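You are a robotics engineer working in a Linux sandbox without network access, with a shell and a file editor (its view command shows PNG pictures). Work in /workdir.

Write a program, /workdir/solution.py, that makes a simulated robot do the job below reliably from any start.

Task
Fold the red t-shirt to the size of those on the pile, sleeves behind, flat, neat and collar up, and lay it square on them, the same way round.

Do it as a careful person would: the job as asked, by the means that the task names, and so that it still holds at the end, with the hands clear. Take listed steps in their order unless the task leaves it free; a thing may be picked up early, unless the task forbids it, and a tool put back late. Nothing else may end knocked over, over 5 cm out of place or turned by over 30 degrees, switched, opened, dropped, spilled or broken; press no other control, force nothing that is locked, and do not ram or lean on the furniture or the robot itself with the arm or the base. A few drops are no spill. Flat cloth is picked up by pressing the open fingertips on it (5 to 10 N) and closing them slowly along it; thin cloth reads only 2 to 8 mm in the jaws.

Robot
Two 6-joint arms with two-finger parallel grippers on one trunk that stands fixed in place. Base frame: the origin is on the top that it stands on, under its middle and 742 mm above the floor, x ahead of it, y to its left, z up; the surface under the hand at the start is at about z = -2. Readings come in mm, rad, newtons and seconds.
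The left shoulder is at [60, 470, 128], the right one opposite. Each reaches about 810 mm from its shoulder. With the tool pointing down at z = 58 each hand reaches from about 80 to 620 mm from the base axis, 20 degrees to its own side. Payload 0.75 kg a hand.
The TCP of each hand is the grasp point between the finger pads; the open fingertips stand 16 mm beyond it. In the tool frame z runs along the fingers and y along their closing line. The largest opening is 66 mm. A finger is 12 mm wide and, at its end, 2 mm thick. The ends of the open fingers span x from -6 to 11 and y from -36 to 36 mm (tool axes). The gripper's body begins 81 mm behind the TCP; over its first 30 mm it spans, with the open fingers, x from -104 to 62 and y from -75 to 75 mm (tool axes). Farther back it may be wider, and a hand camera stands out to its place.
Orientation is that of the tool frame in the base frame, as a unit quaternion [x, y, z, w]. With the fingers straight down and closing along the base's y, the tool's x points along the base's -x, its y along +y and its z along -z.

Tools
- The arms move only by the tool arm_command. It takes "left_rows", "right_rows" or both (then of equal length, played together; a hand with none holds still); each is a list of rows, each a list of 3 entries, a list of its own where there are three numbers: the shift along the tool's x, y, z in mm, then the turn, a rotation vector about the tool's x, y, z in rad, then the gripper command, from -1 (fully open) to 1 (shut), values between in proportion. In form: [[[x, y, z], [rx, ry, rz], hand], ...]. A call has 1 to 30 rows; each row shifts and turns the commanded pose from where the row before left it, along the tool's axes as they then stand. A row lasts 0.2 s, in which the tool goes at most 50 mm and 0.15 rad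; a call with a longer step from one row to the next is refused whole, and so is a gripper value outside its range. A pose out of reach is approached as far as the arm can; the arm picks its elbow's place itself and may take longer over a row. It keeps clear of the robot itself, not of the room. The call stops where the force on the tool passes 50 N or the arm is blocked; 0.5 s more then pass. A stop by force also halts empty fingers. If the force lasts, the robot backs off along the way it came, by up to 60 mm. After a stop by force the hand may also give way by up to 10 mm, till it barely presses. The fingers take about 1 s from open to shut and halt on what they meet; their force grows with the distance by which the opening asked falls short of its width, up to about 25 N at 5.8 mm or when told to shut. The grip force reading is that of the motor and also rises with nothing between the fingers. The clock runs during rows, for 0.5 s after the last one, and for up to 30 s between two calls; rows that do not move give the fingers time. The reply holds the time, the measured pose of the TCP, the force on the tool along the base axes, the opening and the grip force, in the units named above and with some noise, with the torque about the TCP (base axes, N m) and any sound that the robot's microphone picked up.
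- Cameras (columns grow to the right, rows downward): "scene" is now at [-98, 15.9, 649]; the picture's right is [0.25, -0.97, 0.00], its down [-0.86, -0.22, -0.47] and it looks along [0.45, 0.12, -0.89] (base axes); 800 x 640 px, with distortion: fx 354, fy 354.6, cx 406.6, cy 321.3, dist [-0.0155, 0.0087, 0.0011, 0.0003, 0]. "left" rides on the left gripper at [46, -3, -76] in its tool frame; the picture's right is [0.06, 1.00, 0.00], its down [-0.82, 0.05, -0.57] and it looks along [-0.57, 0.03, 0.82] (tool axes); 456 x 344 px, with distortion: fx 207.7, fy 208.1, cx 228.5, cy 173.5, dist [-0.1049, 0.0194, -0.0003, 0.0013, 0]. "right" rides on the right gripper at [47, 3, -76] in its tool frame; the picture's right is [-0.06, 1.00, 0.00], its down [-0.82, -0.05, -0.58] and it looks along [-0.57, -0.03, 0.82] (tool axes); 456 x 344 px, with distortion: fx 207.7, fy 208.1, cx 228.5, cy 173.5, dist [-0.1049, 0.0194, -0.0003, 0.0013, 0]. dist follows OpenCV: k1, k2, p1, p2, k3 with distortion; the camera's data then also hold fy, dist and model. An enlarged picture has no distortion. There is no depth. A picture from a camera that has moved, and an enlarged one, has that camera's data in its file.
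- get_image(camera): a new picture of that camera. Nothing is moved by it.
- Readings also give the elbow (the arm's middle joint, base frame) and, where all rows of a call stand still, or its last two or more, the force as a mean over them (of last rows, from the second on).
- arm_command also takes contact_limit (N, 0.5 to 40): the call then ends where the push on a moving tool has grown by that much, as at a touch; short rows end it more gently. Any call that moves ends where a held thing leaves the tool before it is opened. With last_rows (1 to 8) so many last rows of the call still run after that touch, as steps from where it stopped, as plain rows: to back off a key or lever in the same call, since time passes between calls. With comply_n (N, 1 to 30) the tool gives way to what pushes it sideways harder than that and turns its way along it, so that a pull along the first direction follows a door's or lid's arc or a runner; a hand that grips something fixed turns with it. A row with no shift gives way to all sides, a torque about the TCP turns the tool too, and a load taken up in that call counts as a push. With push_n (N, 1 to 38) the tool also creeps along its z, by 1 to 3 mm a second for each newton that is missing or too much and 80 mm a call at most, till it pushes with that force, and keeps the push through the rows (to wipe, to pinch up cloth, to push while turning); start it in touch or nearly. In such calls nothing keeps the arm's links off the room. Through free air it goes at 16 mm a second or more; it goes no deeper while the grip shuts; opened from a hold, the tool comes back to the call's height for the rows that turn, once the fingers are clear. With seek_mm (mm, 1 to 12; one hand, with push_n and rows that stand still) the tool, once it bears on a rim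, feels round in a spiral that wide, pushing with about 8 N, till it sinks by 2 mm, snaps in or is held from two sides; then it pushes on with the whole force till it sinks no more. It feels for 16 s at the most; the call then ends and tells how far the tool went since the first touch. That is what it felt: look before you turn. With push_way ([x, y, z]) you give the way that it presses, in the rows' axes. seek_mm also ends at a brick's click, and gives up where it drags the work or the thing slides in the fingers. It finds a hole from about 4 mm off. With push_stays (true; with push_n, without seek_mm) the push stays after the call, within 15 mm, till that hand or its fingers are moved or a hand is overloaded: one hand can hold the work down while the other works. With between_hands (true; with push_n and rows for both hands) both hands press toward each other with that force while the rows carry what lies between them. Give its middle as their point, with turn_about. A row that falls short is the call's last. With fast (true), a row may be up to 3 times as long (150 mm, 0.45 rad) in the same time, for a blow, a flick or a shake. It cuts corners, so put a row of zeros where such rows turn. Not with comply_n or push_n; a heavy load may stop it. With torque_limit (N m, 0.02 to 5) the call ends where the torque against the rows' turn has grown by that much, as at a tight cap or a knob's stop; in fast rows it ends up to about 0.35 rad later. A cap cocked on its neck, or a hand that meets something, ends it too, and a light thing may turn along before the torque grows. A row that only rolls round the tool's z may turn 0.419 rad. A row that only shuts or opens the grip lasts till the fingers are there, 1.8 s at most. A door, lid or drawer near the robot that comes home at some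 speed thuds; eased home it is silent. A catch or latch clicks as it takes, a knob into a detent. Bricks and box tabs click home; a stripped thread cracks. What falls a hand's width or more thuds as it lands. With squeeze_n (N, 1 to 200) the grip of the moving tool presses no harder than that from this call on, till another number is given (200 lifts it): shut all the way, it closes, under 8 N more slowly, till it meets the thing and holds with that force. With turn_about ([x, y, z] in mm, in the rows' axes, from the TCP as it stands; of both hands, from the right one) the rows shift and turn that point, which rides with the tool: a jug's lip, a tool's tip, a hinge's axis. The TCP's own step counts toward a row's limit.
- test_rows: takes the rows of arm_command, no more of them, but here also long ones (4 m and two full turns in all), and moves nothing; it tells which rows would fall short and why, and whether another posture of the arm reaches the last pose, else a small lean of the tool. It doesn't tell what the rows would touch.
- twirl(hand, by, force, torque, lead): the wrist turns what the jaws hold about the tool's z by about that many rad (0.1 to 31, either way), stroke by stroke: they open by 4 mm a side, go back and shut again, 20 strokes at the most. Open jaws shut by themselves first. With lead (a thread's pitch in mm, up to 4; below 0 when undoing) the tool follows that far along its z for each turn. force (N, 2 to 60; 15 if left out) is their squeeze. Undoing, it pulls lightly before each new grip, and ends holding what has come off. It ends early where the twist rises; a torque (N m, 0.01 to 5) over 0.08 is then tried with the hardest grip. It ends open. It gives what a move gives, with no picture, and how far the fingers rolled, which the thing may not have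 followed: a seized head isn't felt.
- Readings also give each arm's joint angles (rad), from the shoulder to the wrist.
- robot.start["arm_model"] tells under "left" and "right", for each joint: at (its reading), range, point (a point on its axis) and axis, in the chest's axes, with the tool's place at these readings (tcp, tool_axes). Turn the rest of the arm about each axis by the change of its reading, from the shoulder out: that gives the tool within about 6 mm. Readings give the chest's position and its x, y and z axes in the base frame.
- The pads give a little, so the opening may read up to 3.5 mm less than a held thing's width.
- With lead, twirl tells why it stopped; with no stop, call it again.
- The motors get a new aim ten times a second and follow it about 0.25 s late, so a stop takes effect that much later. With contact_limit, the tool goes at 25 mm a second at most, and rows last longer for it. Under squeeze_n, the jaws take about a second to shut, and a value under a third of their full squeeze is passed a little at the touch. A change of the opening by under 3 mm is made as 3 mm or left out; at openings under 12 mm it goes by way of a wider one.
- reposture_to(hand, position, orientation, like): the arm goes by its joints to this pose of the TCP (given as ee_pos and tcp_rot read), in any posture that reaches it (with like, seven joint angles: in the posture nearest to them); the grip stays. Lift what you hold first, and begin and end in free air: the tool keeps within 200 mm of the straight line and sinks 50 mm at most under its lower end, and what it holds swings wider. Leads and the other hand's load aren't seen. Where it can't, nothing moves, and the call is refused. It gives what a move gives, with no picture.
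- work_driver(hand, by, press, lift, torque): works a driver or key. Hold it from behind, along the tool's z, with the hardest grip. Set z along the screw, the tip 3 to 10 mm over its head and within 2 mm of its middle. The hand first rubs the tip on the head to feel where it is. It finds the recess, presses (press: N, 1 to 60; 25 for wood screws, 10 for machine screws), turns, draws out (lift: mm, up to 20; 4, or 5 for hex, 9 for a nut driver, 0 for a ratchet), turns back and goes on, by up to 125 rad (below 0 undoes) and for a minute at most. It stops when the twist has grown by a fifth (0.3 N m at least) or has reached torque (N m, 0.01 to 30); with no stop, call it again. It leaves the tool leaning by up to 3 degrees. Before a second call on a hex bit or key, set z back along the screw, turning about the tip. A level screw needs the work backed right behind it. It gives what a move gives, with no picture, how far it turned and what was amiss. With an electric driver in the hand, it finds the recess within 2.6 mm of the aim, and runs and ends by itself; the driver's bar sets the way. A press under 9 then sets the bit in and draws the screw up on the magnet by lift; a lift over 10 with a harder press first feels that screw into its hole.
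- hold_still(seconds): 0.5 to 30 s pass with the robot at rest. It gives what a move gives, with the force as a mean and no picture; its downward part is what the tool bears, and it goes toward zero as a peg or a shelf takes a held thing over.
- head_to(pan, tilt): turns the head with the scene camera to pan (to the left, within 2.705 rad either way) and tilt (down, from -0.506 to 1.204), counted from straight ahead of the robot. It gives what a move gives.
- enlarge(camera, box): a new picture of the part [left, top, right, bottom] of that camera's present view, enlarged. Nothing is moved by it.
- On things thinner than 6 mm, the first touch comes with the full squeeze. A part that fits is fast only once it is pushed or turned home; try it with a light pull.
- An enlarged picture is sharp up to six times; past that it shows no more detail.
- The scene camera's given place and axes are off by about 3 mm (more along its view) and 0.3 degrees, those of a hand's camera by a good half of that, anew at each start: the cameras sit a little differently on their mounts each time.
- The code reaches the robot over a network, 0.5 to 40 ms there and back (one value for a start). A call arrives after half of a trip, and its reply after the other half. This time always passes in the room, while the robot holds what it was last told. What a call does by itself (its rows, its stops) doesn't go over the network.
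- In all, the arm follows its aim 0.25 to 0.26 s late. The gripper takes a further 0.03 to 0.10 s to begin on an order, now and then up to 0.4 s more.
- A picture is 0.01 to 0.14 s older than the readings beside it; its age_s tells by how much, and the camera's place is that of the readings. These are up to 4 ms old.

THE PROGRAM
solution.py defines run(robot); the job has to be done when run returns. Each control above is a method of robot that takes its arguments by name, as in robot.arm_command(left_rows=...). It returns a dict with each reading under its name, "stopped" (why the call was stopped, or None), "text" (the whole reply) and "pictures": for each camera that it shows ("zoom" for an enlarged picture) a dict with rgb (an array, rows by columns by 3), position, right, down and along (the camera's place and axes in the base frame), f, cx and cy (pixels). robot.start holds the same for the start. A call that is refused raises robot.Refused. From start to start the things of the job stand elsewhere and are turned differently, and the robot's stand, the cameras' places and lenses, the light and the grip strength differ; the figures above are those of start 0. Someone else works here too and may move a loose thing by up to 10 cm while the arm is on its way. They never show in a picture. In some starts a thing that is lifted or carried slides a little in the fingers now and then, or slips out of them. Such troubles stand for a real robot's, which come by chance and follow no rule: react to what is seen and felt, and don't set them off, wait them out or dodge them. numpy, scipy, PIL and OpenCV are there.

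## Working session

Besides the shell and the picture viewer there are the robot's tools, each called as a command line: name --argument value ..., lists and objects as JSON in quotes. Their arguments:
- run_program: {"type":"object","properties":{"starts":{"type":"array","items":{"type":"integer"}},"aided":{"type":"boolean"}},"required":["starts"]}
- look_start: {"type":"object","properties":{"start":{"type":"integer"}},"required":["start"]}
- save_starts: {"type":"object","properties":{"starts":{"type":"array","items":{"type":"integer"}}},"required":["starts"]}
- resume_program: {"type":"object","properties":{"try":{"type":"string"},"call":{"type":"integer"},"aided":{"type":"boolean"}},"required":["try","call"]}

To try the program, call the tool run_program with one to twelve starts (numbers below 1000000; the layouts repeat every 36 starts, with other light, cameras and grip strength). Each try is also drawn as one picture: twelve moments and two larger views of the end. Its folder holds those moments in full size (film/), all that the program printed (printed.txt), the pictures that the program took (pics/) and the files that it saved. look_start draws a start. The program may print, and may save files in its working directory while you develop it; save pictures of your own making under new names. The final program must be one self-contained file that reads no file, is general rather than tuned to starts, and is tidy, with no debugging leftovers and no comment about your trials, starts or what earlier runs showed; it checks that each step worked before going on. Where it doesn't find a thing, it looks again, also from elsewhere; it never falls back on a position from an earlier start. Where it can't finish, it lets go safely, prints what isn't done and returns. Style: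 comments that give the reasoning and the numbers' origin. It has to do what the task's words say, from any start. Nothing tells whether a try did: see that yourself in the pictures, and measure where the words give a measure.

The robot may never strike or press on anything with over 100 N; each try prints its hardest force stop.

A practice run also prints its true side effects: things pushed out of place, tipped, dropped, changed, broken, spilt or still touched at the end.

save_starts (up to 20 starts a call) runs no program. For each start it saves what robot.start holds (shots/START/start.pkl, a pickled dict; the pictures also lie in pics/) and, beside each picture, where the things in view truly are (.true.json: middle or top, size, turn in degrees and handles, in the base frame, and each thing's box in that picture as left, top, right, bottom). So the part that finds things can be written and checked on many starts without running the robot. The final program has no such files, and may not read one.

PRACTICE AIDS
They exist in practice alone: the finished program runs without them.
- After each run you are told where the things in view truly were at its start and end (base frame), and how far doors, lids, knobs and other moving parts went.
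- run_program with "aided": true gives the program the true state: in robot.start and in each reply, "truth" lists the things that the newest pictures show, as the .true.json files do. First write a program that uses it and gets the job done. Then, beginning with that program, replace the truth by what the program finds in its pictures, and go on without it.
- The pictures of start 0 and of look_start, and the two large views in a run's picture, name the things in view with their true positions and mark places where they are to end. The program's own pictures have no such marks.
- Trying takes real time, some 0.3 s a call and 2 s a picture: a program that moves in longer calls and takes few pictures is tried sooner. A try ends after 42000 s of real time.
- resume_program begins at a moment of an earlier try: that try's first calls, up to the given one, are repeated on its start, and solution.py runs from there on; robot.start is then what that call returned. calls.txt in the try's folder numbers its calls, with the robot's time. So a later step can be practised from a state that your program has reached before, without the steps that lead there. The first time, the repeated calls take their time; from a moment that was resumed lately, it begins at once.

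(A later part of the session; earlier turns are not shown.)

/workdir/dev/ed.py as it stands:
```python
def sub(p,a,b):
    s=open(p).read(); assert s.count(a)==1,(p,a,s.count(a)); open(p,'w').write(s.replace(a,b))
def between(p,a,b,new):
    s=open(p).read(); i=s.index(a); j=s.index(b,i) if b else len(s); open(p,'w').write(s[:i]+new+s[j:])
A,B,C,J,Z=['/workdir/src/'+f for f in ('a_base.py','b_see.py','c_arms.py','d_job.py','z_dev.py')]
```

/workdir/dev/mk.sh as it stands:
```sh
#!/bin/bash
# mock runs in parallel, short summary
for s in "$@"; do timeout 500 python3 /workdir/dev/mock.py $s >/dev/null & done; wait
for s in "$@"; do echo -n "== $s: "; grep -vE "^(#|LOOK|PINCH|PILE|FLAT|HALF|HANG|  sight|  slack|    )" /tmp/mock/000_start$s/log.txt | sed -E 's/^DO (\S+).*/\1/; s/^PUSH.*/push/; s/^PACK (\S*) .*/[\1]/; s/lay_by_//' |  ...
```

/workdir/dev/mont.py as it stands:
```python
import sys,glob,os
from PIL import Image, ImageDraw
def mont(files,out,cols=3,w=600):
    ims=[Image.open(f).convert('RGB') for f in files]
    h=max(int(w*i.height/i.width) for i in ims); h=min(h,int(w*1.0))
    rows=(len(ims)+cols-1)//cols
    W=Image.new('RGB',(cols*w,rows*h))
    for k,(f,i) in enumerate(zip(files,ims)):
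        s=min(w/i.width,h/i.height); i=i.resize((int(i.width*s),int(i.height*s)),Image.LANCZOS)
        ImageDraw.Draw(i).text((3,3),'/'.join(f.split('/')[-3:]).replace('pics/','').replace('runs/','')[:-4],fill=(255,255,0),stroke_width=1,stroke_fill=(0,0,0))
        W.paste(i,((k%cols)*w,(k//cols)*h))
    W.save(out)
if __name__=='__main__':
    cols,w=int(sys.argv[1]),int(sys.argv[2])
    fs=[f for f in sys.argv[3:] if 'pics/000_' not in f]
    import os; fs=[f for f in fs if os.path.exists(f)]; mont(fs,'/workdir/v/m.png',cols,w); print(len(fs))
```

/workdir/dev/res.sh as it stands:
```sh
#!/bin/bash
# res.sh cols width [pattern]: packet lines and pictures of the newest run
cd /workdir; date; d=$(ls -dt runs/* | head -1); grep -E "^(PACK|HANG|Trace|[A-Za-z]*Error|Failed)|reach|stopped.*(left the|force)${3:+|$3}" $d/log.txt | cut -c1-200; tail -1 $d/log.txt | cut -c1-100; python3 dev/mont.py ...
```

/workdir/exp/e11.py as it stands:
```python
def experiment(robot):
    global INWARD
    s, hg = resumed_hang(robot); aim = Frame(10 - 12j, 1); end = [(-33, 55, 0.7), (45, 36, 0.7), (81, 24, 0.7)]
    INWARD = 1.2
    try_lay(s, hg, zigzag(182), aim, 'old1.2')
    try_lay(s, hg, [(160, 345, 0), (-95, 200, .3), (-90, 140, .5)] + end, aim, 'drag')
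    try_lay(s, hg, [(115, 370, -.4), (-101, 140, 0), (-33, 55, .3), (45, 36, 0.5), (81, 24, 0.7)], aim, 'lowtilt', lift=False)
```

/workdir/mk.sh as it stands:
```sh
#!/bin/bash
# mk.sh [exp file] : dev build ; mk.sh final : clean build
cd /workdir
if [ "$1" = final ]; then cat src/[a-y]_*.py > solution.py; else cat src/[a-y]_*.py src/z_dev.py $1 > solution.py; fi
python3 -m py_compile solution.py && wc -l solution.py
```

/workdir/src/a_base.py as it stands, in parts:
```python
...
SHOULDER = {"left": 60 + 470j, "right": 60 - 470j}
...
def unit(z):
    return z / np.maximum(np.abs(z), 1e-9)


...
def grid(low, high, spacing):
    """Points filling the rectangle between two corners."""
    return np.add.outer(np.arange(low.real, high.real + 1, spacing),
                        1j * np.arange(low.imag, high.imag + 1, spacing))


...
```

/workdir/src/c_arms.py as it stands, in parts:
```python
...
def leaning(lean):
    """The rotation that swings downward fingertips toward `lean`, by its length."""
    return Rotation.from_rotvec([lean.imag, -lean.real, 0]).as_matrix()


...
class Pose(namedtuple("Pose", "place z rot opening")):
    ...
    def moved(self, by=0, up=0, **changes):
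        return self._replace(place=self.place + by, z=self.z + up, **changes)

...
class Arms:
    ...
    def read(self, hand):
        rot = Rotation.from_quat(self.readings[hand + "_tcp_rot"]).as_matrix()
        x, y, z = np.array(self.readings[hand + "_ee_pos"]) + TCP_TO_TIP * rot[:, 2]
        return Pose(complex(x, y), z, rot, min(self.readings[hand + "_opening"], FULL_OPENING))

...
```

View /workdir/v/m.png

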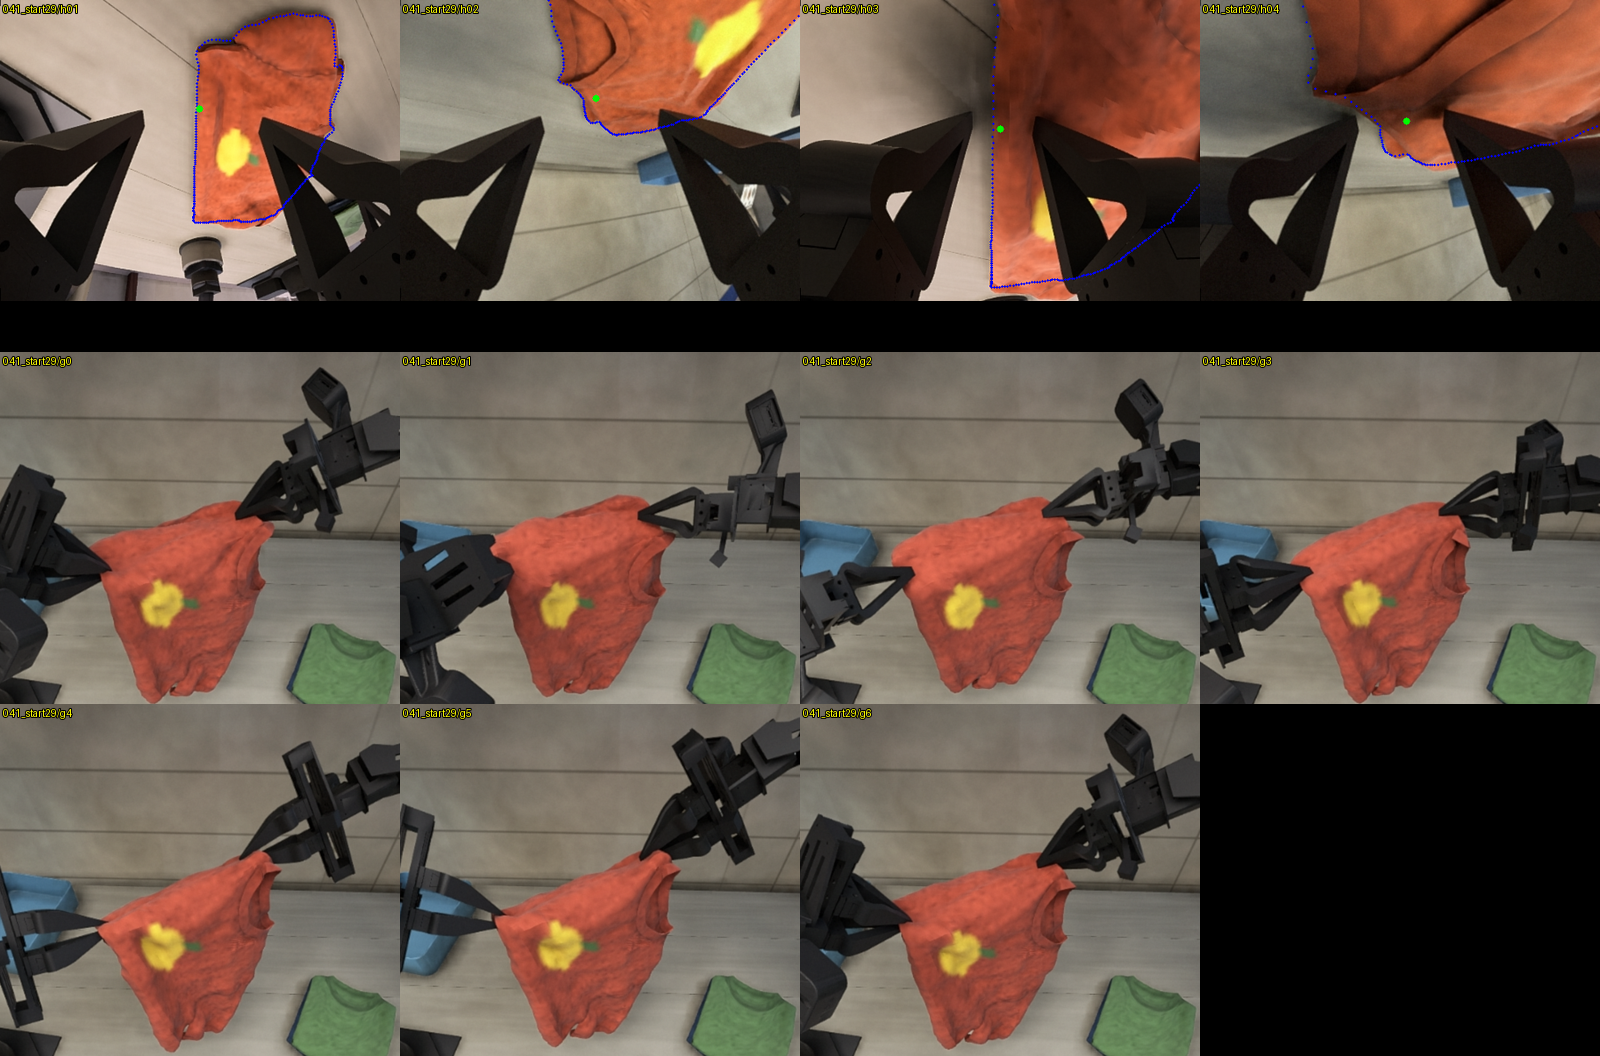

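```bash
cd /workdir && cat > /tmp/e.py <<'E'
exec(open('dev/ed.py').read())
between(C,'''    for swing, way in product(np.arange(0, 1.2''','''        twist, bend = joints''','''    swings = sorted(grid(-1.4 - 1.4j, 0.5 + 0.5j, 0.1).ravel(), key=abs)
    for short, swing in product((0, 15, 35), swings):
        swung = pose.moved(short * unit(SHOULDER[hand] - pose.place), rot=pose.rot @ leaning(swing))
''')
E
python3 /tmp/e.py; ./mk.sh "exp/common.py exp/e11.py"
```

```text
1648 solution.py
```

resume_program --try "041_start29" --call 143 --aided true

```text
start 29: the program ran to its end; ended at 214 s after 32 calls; force stops 0; side effects: yd pile was pushed out of place; yd pile was pushed out of place; yd tee is still touched; picture: runs/043_start29/film.png
truly, at the start (base frame, mm): red t-shirt middle [295.0, 83.0, 20.0], its own corners (two of the hem, then the upper outer ends) [[297.0, 102.0, -4.0], [249.0, 56.0, -4.0], [218.0, 27.0, 0.0], [353.0, 163.0, -5.0]], the middle of its top edge [183.0, 58.0, -4.0], 24% lying open; folded green t-shirt middle [167.0, -230.0, 24.0]; folded blue t-shirt middle [170.0, -222.0, 4.0]; blue washing tub middle [441.0, 589.0, 29.0], turned -4.0 degrees
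truly, at the end (base frame, mm): red t-shirt middle [264.0, -213.0, 46.0], its own corners (two of the hem, then the upper outer ends) [[373.0, -205.0, 37.0], [318.0, -201.0, 36.0], [265.0, -165.0, 34.0], [290.0, -257.0, 52.0]], the middle of its top edge [366.0, -263.0, 47.0], 27% lying open; folded green t-shirt middle [273.0, -213.0, 22.0]; folded blue t-shirt middle [280.0, -211.0, 4.0]
```

```bash
cd /workdir && bash dev/res.sh 4 400 "left.*swing"
```

```text
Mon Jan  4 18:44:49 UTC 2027
PACK old1.2 t01 (12,3) -8 209x172 col 8 L34 W62 E118 B40 J45 S65 C32 V36 | mean 14 top 48 (93,43)42 (73,8)36 (26,9)35 (35,-28)55 (107,-5)43 green (4,1)
PACK drag t02 (2,-8) 1 212x188 col -2 L21 W1 E44 B9 J153 S40 C8 V36 | mean 10 top 44 (92,41)40 (48,4)36 (-2,26)35 (44,-22)48 (108,-7)39 green (3,2)
PACK lowtilt t03 (-5,-4) 3 237x178 col -8 L78 W37 E75 B7 J111 S73 C32 V47 | mean 11 top 48 (95,43)37 (41,29)36 (-21,45)34 (34,-33)52 (108,-12)47 green (3,2)
PACK lowtilt t03 (-5,-4) 3 237x178 col -8 L78 W37 E75 B7 J111 S73 C32 V47 | mean 11 top 48 (95,43)37
3
```

View /workdir/v/m.png

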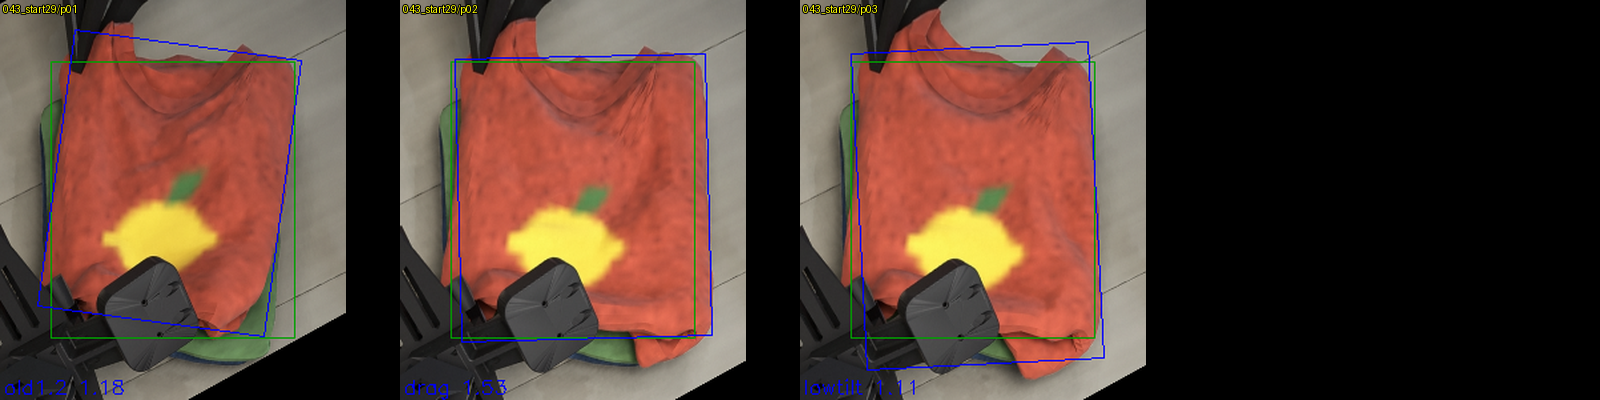

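```bash
cd /workdir && ls && wc -l src/*.py exp/*.py
```

```text
__pycache__
dev
exp
mk.sh
pics
runs
shots
solution.py
src
src_v037
src_v1
start0
v
  259 src/a_base.py
  227 src/b_see.py
  284 src/c_arms.py
  714 src/d_job.py
  128 src/z_dev.py
   29 exp/common.py
    1 exp/e1.py
    7 exp/e10.py
    7 exp/e11.py
   23 exp/e2.py
   17 exp/e3.py
   12 exp/e4.py
   12 exp/e5.py
   41 exp/e6.py
   34 exp/e7.py
    7 exp/e8.py
   13 exp/e9.py
   12 exp/map.py
 1827 total
```

```bash
cd /workdir && cat src/a_base.py src/b_see.py
```

```text
"""Fold the red t-shirt and lay it on the pile.

The shirt is opened by lifting it at two corners and laying it down again, till
it lies flat, face down, collar toward the robot. Sides and sleeves are folded
onto its back and the hem up to the collar. The packet is then lifted by its
fold and turned over onto the pile, which brings the collar on top.

Lengths are in mm, angles in rad. A place on the table is a complex number
x + iy, a direction is one of length 1, and multiplying by it turns.
"""
from collections import namedtuple
from itertools import combinations, product
import re

import cv2
import numpy as np
from scipy.ndimage import gaussian_filter1d, maximum_filter1d
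from scipy.spatial import cKDTree
from scipy.spatial.transform import Rotation

HANDS = ("left", "right")
SIDE = {"left": 1, "right": -1}

# The robot, from its description and its arm model.
SHOULDER = {"left": 60 + 470j, "right": 60 - 470j}
SHOULDER_Z = 128
UPPER_ARM, FOREARM = 306, 300
TCP_TO_TIP, WRIST_TO_TIP = 16, 216
# A little inside the joints' ends; the elbow keeps 0.43 rad from straight, where it would be weak and jerky.
JOINT_RANGES = np.array([(-3, 3), (-1.5, 1.38), (0.43, 2.8), (-1.6, 1.6), (-1.7, 2.1), (-2.9, 2.9)])
EASY_ROLL, FULL_ROLL = 1.35, 2.6        # the joint ends at 3.1
FULL_OPENING = 66
MAST = -15 + 0j             # carries the scene camera
# Middles of balls of about 30 mm radius that cover the gripper's body (tool axes, from the tips).
BODY = np.array([(0, -50, -120), (0, 0, -120), (0, 50, -120), (35, 0, -105),
                 (-45, 0, -130), (-80, 0, -130), (0, 0, -175), (0, 0, -220)])

# The robot stands on the work top, so that is within about 1 cm of z = 0. This is near
# enough for the cameras; the fingers find the top by touch each time.
TABLE_Z = -4
PILE_HEIGHT = 36            # two folded shirts
PACKET_HEIGHT = 52          # the middle of the rounded edge of a third one on top
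TUB_HEIGHT = 70

# Half the outline of the flat shirt: along its axis from the collar + i * across.
# Collar tip, shoulder, upper and lower end of the cuff, armpit, hem corner.
HALF_SHIRT = np.array([51j, 8 + 60j, 105 + 243j, 187 + 198j, 172 + 158j, 430 + 157j])
HEM = HALF_SHIRT[-1]
FLAT_AREA = 145000
CHEST = 165                 # from the collar tips to the middle of the print
WAIST = 227                 # from the hem to the cross fold: the hem then comes to lie just under the shoulders
CREASE = 90                 # from the axis to a side fold: half the pile's width, and what the pinch gathers


class Failed(Exception):
    """A step did not work."""


# ------------------------------------------------------------------ geometry

def unit(z):
    return z / np.maximum(np.abs(z), 1e-9)


def dot(a, b):
    return (a * np.conj(b)).real


def turn(angle):
    return np.exp(1j * angle)


def xy(places):
    return np.stack([np.real(places), np.imag(places)], axis=-1)


def xyz(places, z):
    return np.stack(np.broadcast_arrays(np.real(places), np.imag(places), z), axis=-1).astype(float)


def landing(start, rays, height):
    """Where rays from `start` meet the level `height` above the table."""
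    reach = (TABLE_Z + height - start[..., 2]) / np.minimum(rays[:, 2], -1e-3)
    return (start + reach[:, None] * rays) @ (1, 1j, 0)


def resample(line, spacing):
    """Evenly spaced points along a polyline."""
    line = np.asarray(line, complex)
    run = np.r_[0, np.cumsum(np.abs(np.diff(line)))]
    return np.interp(np.arange(0, run[-1], spacing), run, line)


def mirrored(half, spacing):
    """Points all round the shape of which `half` is the left half."""
    return resample(np.r_[half, np.conj(half)[::-1], half[0]], spacing)


def grid(low, high, spacing):
    """Points filling the rectangle between two corners."""
    return np.add.outer(np.arange(low.real, high.real + 1, spacing),
                        1j * np.arange(low.imag, high.imag + 1, spacing))


class Frame(namedtuple("Frame", "origin axis")):
    """A thing's own coordinates on the table. The length of `axis` is its scale."""

    def at(self, own):
        return self.origin + self.axis * own

    def own(self, place):
        return (place - self.origin) / self.axis

    def carry(self, own):
        return Frame(self.at(own.origin), self.axis * own.axis)

    def relative(self, frame):
        return Frame(self.own(frame.origin), frame.axis / self.axis)

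    def along(self, distance):
        return Frame(self.at(distance), self.axis)

    @property
    def ahead(self):
        return unit(self.axis)


class Outline:
    """A closed outline on the table: anticlockwise points with their outward normals."""

    SPACING = 2

    def __init__(self, ring, height):
        self.height = height
        self.area = (np.conj(ring) * np.roll(ring, -1)).imag.sum() / 2
        if self.area < 0:
            ring, self.area = ring[::-1], -self.area
        ring = gaussian_filter1d(ring, 1.5, mode="wrap")
        self.points = resample(np.r_[ring, ring[0]], self.SPACING)
        self.normals = -1j * unit(np.roll(self.points, -2) - np.roll(self.points, 2))
        self.tree = cKDTree(xy(self.points))

    def distance(self, places):
        return self.tree.query(xy(places))[0]

    def covers(self, places):
        nearest = self.tree.query(xy(places))[1]
        return dot(places - self.points[nearest], self.normals[nearest]) < 0

    def filled(self, spacing=10):
        corners = [complex(*corner) for corner in (self.tree.mins, self.tree.maxes)]
        places = grid(*corners, spacing).ravel()
        return np.r_[self.points, places[self.covers(places)]]

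    def edge(self, near, direction, half_width=6):
        """Where the line through `near` leaves the shape going along `direction`."""
        own = (self.points - near) / direction
        hits = own.real[(np.abs(own.imag) < half_width) & (dot(self.normals, direction) > 0)]
        if not len(hits):
            raise Failed("the shirt's edge is not where it should be")
        closest = hits[np.argmin(np.abs(hits))]
        return near + direction * hits[np.abs(hits - closest) < 15].mean()

    def corners(self, leg=30):
        """(place, outward direction, bend) of each corner that points outward."""
        steps = leg // self.SPACING
        before = unit(self.points - np.roll(self.points, steps))
        after = unit(np.roll(self.points, -steps) - self.points)
        bend = np.angle(after / before)
        peaks = (bend == maximum_filter1d(bend, steps + 1, mode="wrap")) & (bend > 0.5)
        return [(self.points[i], unit(before[i] - after[i]), bend[i]) for i in np.flatnonzero(peaks)]

    def fit(self, shape, frame, weights=1.0, spread=(15, 0.1, 0.04)):
        """Shift, turn and scale `frame` a little, so that `shape`, given in it, lies on the outline.

        `spread` is how much of each is to be expected. Points without a partner count less and less.
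        """
        stiffness = np.diag(1 / np.array([spread[0], *spread]) ** 2)
        weights = np.broadcast_to(weights, shape.shape)
        weights = 2 * weights / weights.sum()       # as telling as eight points good to 2 mm
        change, fitted = np.zeros(4), frame
        for doubt in (30, 20, 20, 12, 12, 8, 8, 6, 6, 6):
            places = fitted.at(shape)
            gap, partner = self.tree.query(xy(places))
            normal, arm = self.normals[partner], places - fitted.origin
            slope = np.c_[normal.real, normal.imag, dot(1j * arm, normal), dot(arm, normal)]
            pull = slope.T * weights / (1 + (gap / doubt) ** 2) ** 2
            miss = dot(places - self.points[partner], normal)
            change -= np.linalg.solve(pull @ slope + stiffness, pull @ miss + stiffness @ change)
            fitted = Frame(frame.origin + complex(*change[:2]), frame.axis * np.exp(change[3] + 1j * change[2]))
        return fitted


# ------------------------------------------------------------------ pictures

class Picture:
    """A camera's picture, sorted into the colours of the things."""

    def __init__(self, data):
        self.position = np.array(data["position"], float)
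        self.axes = np.array([data["right"], data["down"], data["along"]], float)
        self.lens = np.array([[data["f"], 0, data["cx"]], [0, data.get("fy", data["f"]), data["cy"]], [0, 0, 1]])
        self.distortion = np.array(data.get("dist", np.zeros(5)), float)

        # The pale top is taken for white, which cancels the light's and the camera's colour cast.
        rgb = cv2.GaussianBlur(np.asarray(data["rgb"], np.float32), (0, 0), 0.8) + 4
        top, bottom = rgb.max(axis=2), rgb.min(axis=2)
        pale = (bottom > 0.6 * np.percentile(bottom, 97)) & (np.abs(np.log(rgb[..., 0] / rgb[..., 1])) < 0.25)
        white = np.median(rgb[pale], axis=0) if pale.mean() > 0.02 else np.full(3, top.max())
        r, g, b = cv2.split(rgb / white.astype(np.float32))
        self.light = (r + g + b) / 3
        self.black = np.maximum(r, g) < 0.42
        self.red = (r > 1.18 * g + 0.1) & (r > 1.2 * b)
        self.yellow = (g > 1.6 * b) & (r > 0.85 * g) & (g > 0.55) & ~self.red
        self.green = (g > 1.17 * r) & (g > 1.08 * b) & (g > 0.2)
        self.blue = (b > 1.15 * r + 0.15) & (b > g)
        self.black &= ~self.red

    def pixels(self, points):
        seen = (np.reshape(points, (-1, 3)) - self.position) @ self.axes.T
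        found = cv2.projectPoints(seen, np.zeros(3), np.zeros(3), self.lens, self.distortion)[0]
        return found.reshape(np.shape(points)[:-1] + (2,))

    def rays(self, pixels):
        flat = cv2.undistortPoints(np.asarray(pixels, float).reshape(-1, 1, 2), self.lens, self.distortion)[:, 0]
        return np.c_[flat, np.ones(len(flat))] @ self.axes

    def sample(self, layer, places, height):
        """The values of `layer` at places in the room; zero outside the picture."""
        column, row = np.moveaxis(np.rint(self.pixels(xyz(places, TABLE_Z + height))).astype(int), -1, 0)
        inside = (row >= 0) & (row < layer.shape[0]) & (column >= 0) & (column < layer.shape[1])
        return layer[row * inside, column * inside] * inside

    @staticmethod
    def borders(mask):
        mask = cv2.morphologyEx(mask.astype(np.uint8), cv2.MORPH_OPEN, np.ones((3, 3)))
        mask = cv2.morphologyEx(mask, cv2.MORPH_CLOSE, np.ones((3, 3)))
        rings = cv2.findContours(mask, cv2.RETR_EXTERNAL, cv2.CHAIN_APPROX_NONE)[0]
        return [ring[:, 0] for ring in rings if len(ring) > 60]

    def outline(self, mask, height):
        """The largest garment-sized patch of `mask` within the arms' reach, or None."""
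        rings = [landing(self.position, self.rays(ring), height) for ring in self.borders(mask)]
        found = [Outline(ring, height) for ring in rings
                 if -100 < ring.mean().real < 620 and abs(ring.mean().imag) < 640
                 and np.abs(ring - ring.mean()).max() < 450]
        return max((o for o in found if o.area > 100 ** 2), key=lambda o: o.area, default=None)

    def shirt(self, height):
        return self.outline(self.red | self.yellow, height)

    def shirt_edge(self):
        """Rays to the shirt's true edge: not where a finger or the picture's frame cuts it off."""
        hidden = cv2.morphologyEx(self.black.astype(np.uint8), cv2.MORPH_OPEN, np.ones((3, 3)))
        hidden[:len(hidden) // 3] = 0       # the fingers don't reach into the top third: that is shadow
        hidden[[0, -1]] = hidden[:, [0, -1]] = 1
        hidden = cv2.dilate(hidden, np.ones((11, 11)))
        edge = [p for ring in self.borders(self.red | self.yellow) for p in ring if not hidden[p[1], p[0]]]
        return self.rays(edge) if edge else np.zeros((0, 3))


# ------------------------------------------------------------------ recognising things

def find_square_end(outline, chest, depth):
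    """The frame, in its middle and pointing inward, of a straight edge as wide as the shirt's body, from which
    both sides run on squarely for `depth`, and which lies below the chest if that shows. None if there is none."""
    corner = 1j * HEM.imag
    shape = resample([corner + depth, corner, -corner, -corner + depth], 6)
    best, best_miss = None, 9
    for (a, _, _), (b, _, _) in combinations(outline.corners(), 2):
        if 220 < abs(a - b) < 350:
            axis = 1j * unit(a - b)
            axis *= 1 if dot(axis, outline.points.mean() - a) > 0 else -1
            end = outline.fit(shape, Frame((a + b) / 2, axis), spread=(30, 0.2, 0.01))
            miss = np.sqrt(np.mean(outline.distance(end.at(shape)) ** 2))
            below_chest = not chest or abs(end.own(chest.origin) - (HEM.real - CHEST)) < 70
            if miss < best_miss and 0.92 < abs(end.axis) < 1.08 and below_chest:
                best, best_miss = end, miss
    return best


def free_length(outline, hem):
    """How far up from the hem both sides are clear of the sleeves."""
    own = hem.own(outline.points)
    return own.real[(np.abs(own.imag) > HEM.imag + 22) & (own.real > 60)].min(initial=260)


def find_chest(outline, picture):
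    """The frame of the print on the chest, pointing to the collar, or None if it doesn't show.

    It is a lemon with a leaf at its upper right. If the leaf is hidden: most of the shirt lies below the print.
    """
    places = outline.filled(3)
    lemon = places[picture.sample(picture.yellow, places, 8)]
    if 9 * len(lemon) < 1000:
        return None
    around = lemon.mean() + grid(-70 - 70j, 70 + 70j, 2).ravel()
    leaf = around[picture.sample(picture.green, around, 8) & outline.covers(around)]
    if 4 * len(leaf) < 100:
        return Frame(lemon.mean(), unit(lemon.mean() - places.mean()))
    return Frame(lemon.mean(), unit(leaf.mean() - lemon.mean()) * turn(0.41))


def find_hem_corners(outline, chest):
    """(place, outward direction) of both corners of the hem, if it lies open:
    those of a square end, or the ends of a straight edge below the chest."""
    sides = np.array([1j, -1j])
    hem = find_square_end(outline, chest, 130)
    if hem:
        return [(outline.points[np.abs(outline.points - hem.at(side * HEM.imag + 30 * (side - 1))).argmin()],
                 hem.ahead * unit(side - 1)) for side in sides]
    corners = [(place, outward) for place, outward, bend in outline.corners() if bend > 0.9]
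    if not (chest and corners):
        return None
    expected = chest.at(CHEST - HEM.real + sides * HEM.imag)
    found = [min(corners, key=lambda corner: abs(corner[0] - place)) for place in expected]
    places = np.array([place for place, _ in found])
    straight = 275 < abs(places[0] - places[1]) < 340 and outline.distance(resample(places, 10)).max() < 30
    return found if straight and np.abs(places - expected).max() < 90 else None


def find_flat(outline, chest, leeway):
    """If the shirt lies flat, face up and collar away from the robot: the frame of the line on which to lift it
    for halving. A print more than `leeway` off its place means that the front has slid over the back."""
    hem = chest and find_square_end(outline, chest, 190)
    if hem is None or hem.ahead.real < 0.7 or hem.own(outline.points).real.max() < HEM.real - 2 * leeway:
        return None
    astray = hem.own(chest.origin) - (HEM.real - CHEST)
    waist = WAIST + astray.real / 2
    if abs(astray) > leeway or free_length(outline, hem) < waist + 10:
        return None
    return Frame(hem.at(waist), hem.ahead)


def find_collar(picture, expected, height, reach=36):
    """The frame between the collar's tips, within `reach` of `expected`, and how clearly it shows:
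    by what part the shadow under the front of the neckline is darker than the cloth to both sides."""
    across = np.linspace(-0.92, 0.92, 31)
    neckline = resample(52 * (np.abs(across) ** 2.3 - 1 + 1j * across), 3)
    normals = 1j * unit(np.gradient(neckline))
    shifts = grid(-reach * (1 + 1j), reach * (1 + 1j), 2).ravel()
    inside, shadow, band = (picture.sample(picture.light, expected.at(shifts[:, None] + neckline + off * normals), height)
                            for off in (7, 0, -6))
    clarity = np.clip(1 - 2 * shadow / (inside + band + 1e-6), -0.2, 0.2).mean(axis=1) * (shadow.min(axis=1) > 0)
    return expected.along(shifts[clarity.argmax()]), clarity.max()


# The halved shirt: its frame lies in the middle of the fold. The rest are places in that frame: between
# the collar's tips, and where the line of the left side fold meets the shoulder's edge and the hem.
Halved = namedtuple("Halved", "frame collar shoulder hem")


def find_halved(outline, picture, laid):
    chest = find_chest(outline, picture)
    if chest is None:
        return None
    corner = 1j * HEM.imag
    fold = outline.fit(resample([corner + 25, corner, -corner, -corner + 25], 6), laid.along(-15), spread=(30, 0.2, 0.03))
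    fold = Frame(fold.origin, fold.ahead)
    collar = fold.own(find_collar(picture, fold.along(fold.own(chest.origin) + CHEST), 8)[0].origin)
    shoulder = collar + complex(3 - np.interp(CREASE, HALF_SHIRT[:3].imag, HALF_SHIRT[:3].real), CREASE)
    edge = fold.own(outline.edge(fold.at(shoulder), fold.axis))
    # The shoulder slopes away, so farther out the hem shows from under it, unless it falls far short.
    own = fold.own(outline.points[dot(outline.normals, fold.axis) > 0.98]) - edge
    showing = own[(own.imag > -10) & (own.imag < 70) & (own.real > -40)]
    hem = edge + min(np.median(showing.real), 0) if len(showing) > 6 else None
    return Halved(fold, collar, min(edge, shoulder, key=np.real), hem)


class Box(namedtuple("Box", "frame length width")):
    """A folded shirt: its frame lies in its middle and points along its length."""

    def filled(self, margin=0):
        corner = complex(self.length / 2 + margin, self.width / 2 + margin)
        return self.frame.at(grid(-corner, corner, 10)).ravel()

    def corners(self):
        return self.frame.at(np.add.outer((-self.length, self.length), (-1j * self.width, 1j * self.width)).ravel() / 2)

    def beyond(self, places):
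        """How far places lie beyond the ends, and beyond the sides."""
        return np.abs(xy(self.frame.own(places))) - (self.length / 2, self.width / 2)


def fit_box(outline, about):
    """The rectangle whose sides the outline follows, lengthwise within 45 degrees of `about`."""
    # Raised to the fourth power, the directions of all four sides agree.
    sides = unit(np.roll(outline.points, 20) - outline.points) / about
    axis = about * turn(np.angle(np.sum(sides ** 4)) / 4)
    ends = [np.percentile(dot(outline.points, way)[dot(outline.normals, way) > 0.7], 70)
            for way in axis * np.array([1, -1, 1j, -1j])]
    middle = axis * complex(ends[0] - ends[1], ends[2] - ends[3]) / 2
    return Box(Frame(middle, axis), ends[0] + ends[1], ends[2] + ends[3])


def find_pile(picture, about=None):
    """The top shirt of the pile, with its frame pointing to its collar (which lies `about` that way), or None."""
    outline = picture.outline(picture.green, PILE_HEIGHT - 10)
    if outline is None:
        return None
    box = fit_box(outline, about or 1)
    if about:
        return box
    if box.width > box.length:
        box = fit_box(outline, 1j * box.frame.axis)
    # The collar's band and shadow make one end's middle much less even than the other's.
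    band = grid(box.length / 2 - 75 - 20j, box.length / 2 - 22 + 20j, 2)
    contrast = [picture.sample(picture.light, box.frame.at(end * band), PILE_HEIGHT).mean(axis=1).std()
                for end in (1, -1)]
    axis = box.frame.axis * (1 if contrast[0] > contrast[1] else -1)
    return box._replace(frame=Frame(box.frame.origin, axis))


def judge_packet(outline, picture, pile, held=()):
    """Measure the folded shirt on the pile. Returns its box, how far left of its middle the collar lies,
    and its faults, each as a part of what is allowed."""
    box = fit_box(outline, pile.frame.axis)
    collar, clarity = find_collar(picture, box.frame.along(box.length / 2), PACKET_HEIGHT + 8)
    aside = box.frame.own(collar.origin).imag
    # What stands higher than the rest seems farther from the camera than it is.
    nearer = outline.points - 14 * unit(outline.points - complex(*picture.position[:2]))
    jutting = np.minimum(box.beyond(outline.points).max(axis=1), box.beyond(nearer).max(axis=1))
    for place in held:      # the fingers draw out a tuft, which sinks back when they let go
        jutting[np.abs(outline.points - place) < 55] -= 10
    around = box.filled(60)
    bare = box.beyond(around[picture.sample(picture.green, around, PILE_HEIGHT - 10)]).max(axis=1)
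    return box, aside, {
        "its length is wrong": abs(box.length - pile.length - 10) / 25,     # being thicker, it seems 10 mm longer
        "its width is wrong": abs(box.width - pile.width - 5) / 25,
        "its edges are off the pile's": np.abs(pile.beyond(box.corners()) - (5, 2)).max() / 25,
        "it leaves the pile bare": np.sort(np.r_[bare, np.zeros(4)])[-4] / 25,
        "something sticks out": jutting.max() / 15,
        "it is not square": (1 - outline.area / (box.length * box.width)) / (0.19 if held else 0.15),
        "its collar is not in the middle": abs(aside) / 25,
        "its collar does not show": 0.045 / max(clarity, 0.03)}


def hand_error(views, outline, place, floor=None):
    """How far a hand has to aim beside `place` to meet it, or None if the shirt isn't as in `outline`.

    The hand's readings are up to 1 cm and 6 degrees off, but its camera is true to its fingers. So the hand is
    shifted and turned about its fingertips till the edge in its `views` (picture, read pose) lies on the outline.
    `floor` is the height that it read on the table.
    """
    tips, cameras, rays = [], [], []
    for picture, pose in views:
        edge = picture.shirt_edge()
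        seen = landing(picture.position, edge, outline.height)
        chosen = np.unique(np.round(seen / 4), return_index=True)[1]
        for ray in edge[chosen[np.abs(seen[chosen] - place) < 200]]:
            tips.append(pose.point((0, 0, 0)))
            cameras.append(picture.position - tips[-1])
            rays.append(ray)
    if len(rays) < 15:
        return None
    tips, cameras, rays = map(np.array, (tips, cameras, rays))

    def edge_with(error):
        spin = Rotation.from_rotvec(error[3:])
        return landing(tips + error[:3] + spin.apply(cameras), spin.apply(rays), outline.height)

    expected = np.array([0, 0, 0 if floor is None else TABLE_Z - floor, 0, 0, 0])
    stiffness = np.diag(1 / np.array([12, 12, 7 if floor is None else 1.5, 0.04, 0.04, 0.04]) ** 2)
    error = expected.astype(float)
    for doubt in (30, 25, 20, 15, 12, 10, 8, 8, 6, 6, 6, 6):
        seen = edge_with(error)
        gap, partner = outline.tree.query(xy(seen))
        normal = outline.normals[partner]
        slope = np.array([dot(edge_with(error + nudge) - seen, normal) / 1e-4 for nudge in 1e-4 * np.eye(6)])
        # The edge's height is unsure, which tells the more the flatter a ray is. Six points in a row count as one.
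        slant = dot(rays @ (1, 1j, 0), normal) / rays[:, 2]
        unsure = 1 + (np.abs(seen - place) / 50) ** 2 + (slant * (1 + outline.height / 4)) ** 2
        pull = slope / (6 * 1.5 ** 2 * unsure) / (1 + gap ** 2 / (doubt ** 2 + 9 * unsure)) ** 2
        miss = dot(seen - outline.points[partner], normal)
        error -= np.linalg.solve(pull @ slope.T + stiffness, pull @ miss + stiffness @ (error - expected))
    agreeing = np.average(gap < 6 + outline.height / 3, weights=1 / unsure)
    return -complex(*error[:2]) if agreeing > 0.5 and np.hypot(*error[:2]) < 35 else None


def find_tub(picture):
    """Places covered by the tub. Only under it is there blue both at table and at rim height."""
    places = grid(100 - 700j, 760 + 760j, 10)
    covered = picture.sample(picture.blue, places, 0) & picture.sample(picture.blue, places, TUB_HEIGHT)
    covered = cv2.morphologyEx(covered.astype(np.uint8), cv2.MORPH_CLOSE, np.ones((5, 5)))
    covered = cv2.morphologyEx(covered, cv2.MORPH_OPEN, np.ones((5, 5)))
    return places[cv2.dilate(covered, np.ones((5, 5))) > 0]     # the rim is wider than the foot
```

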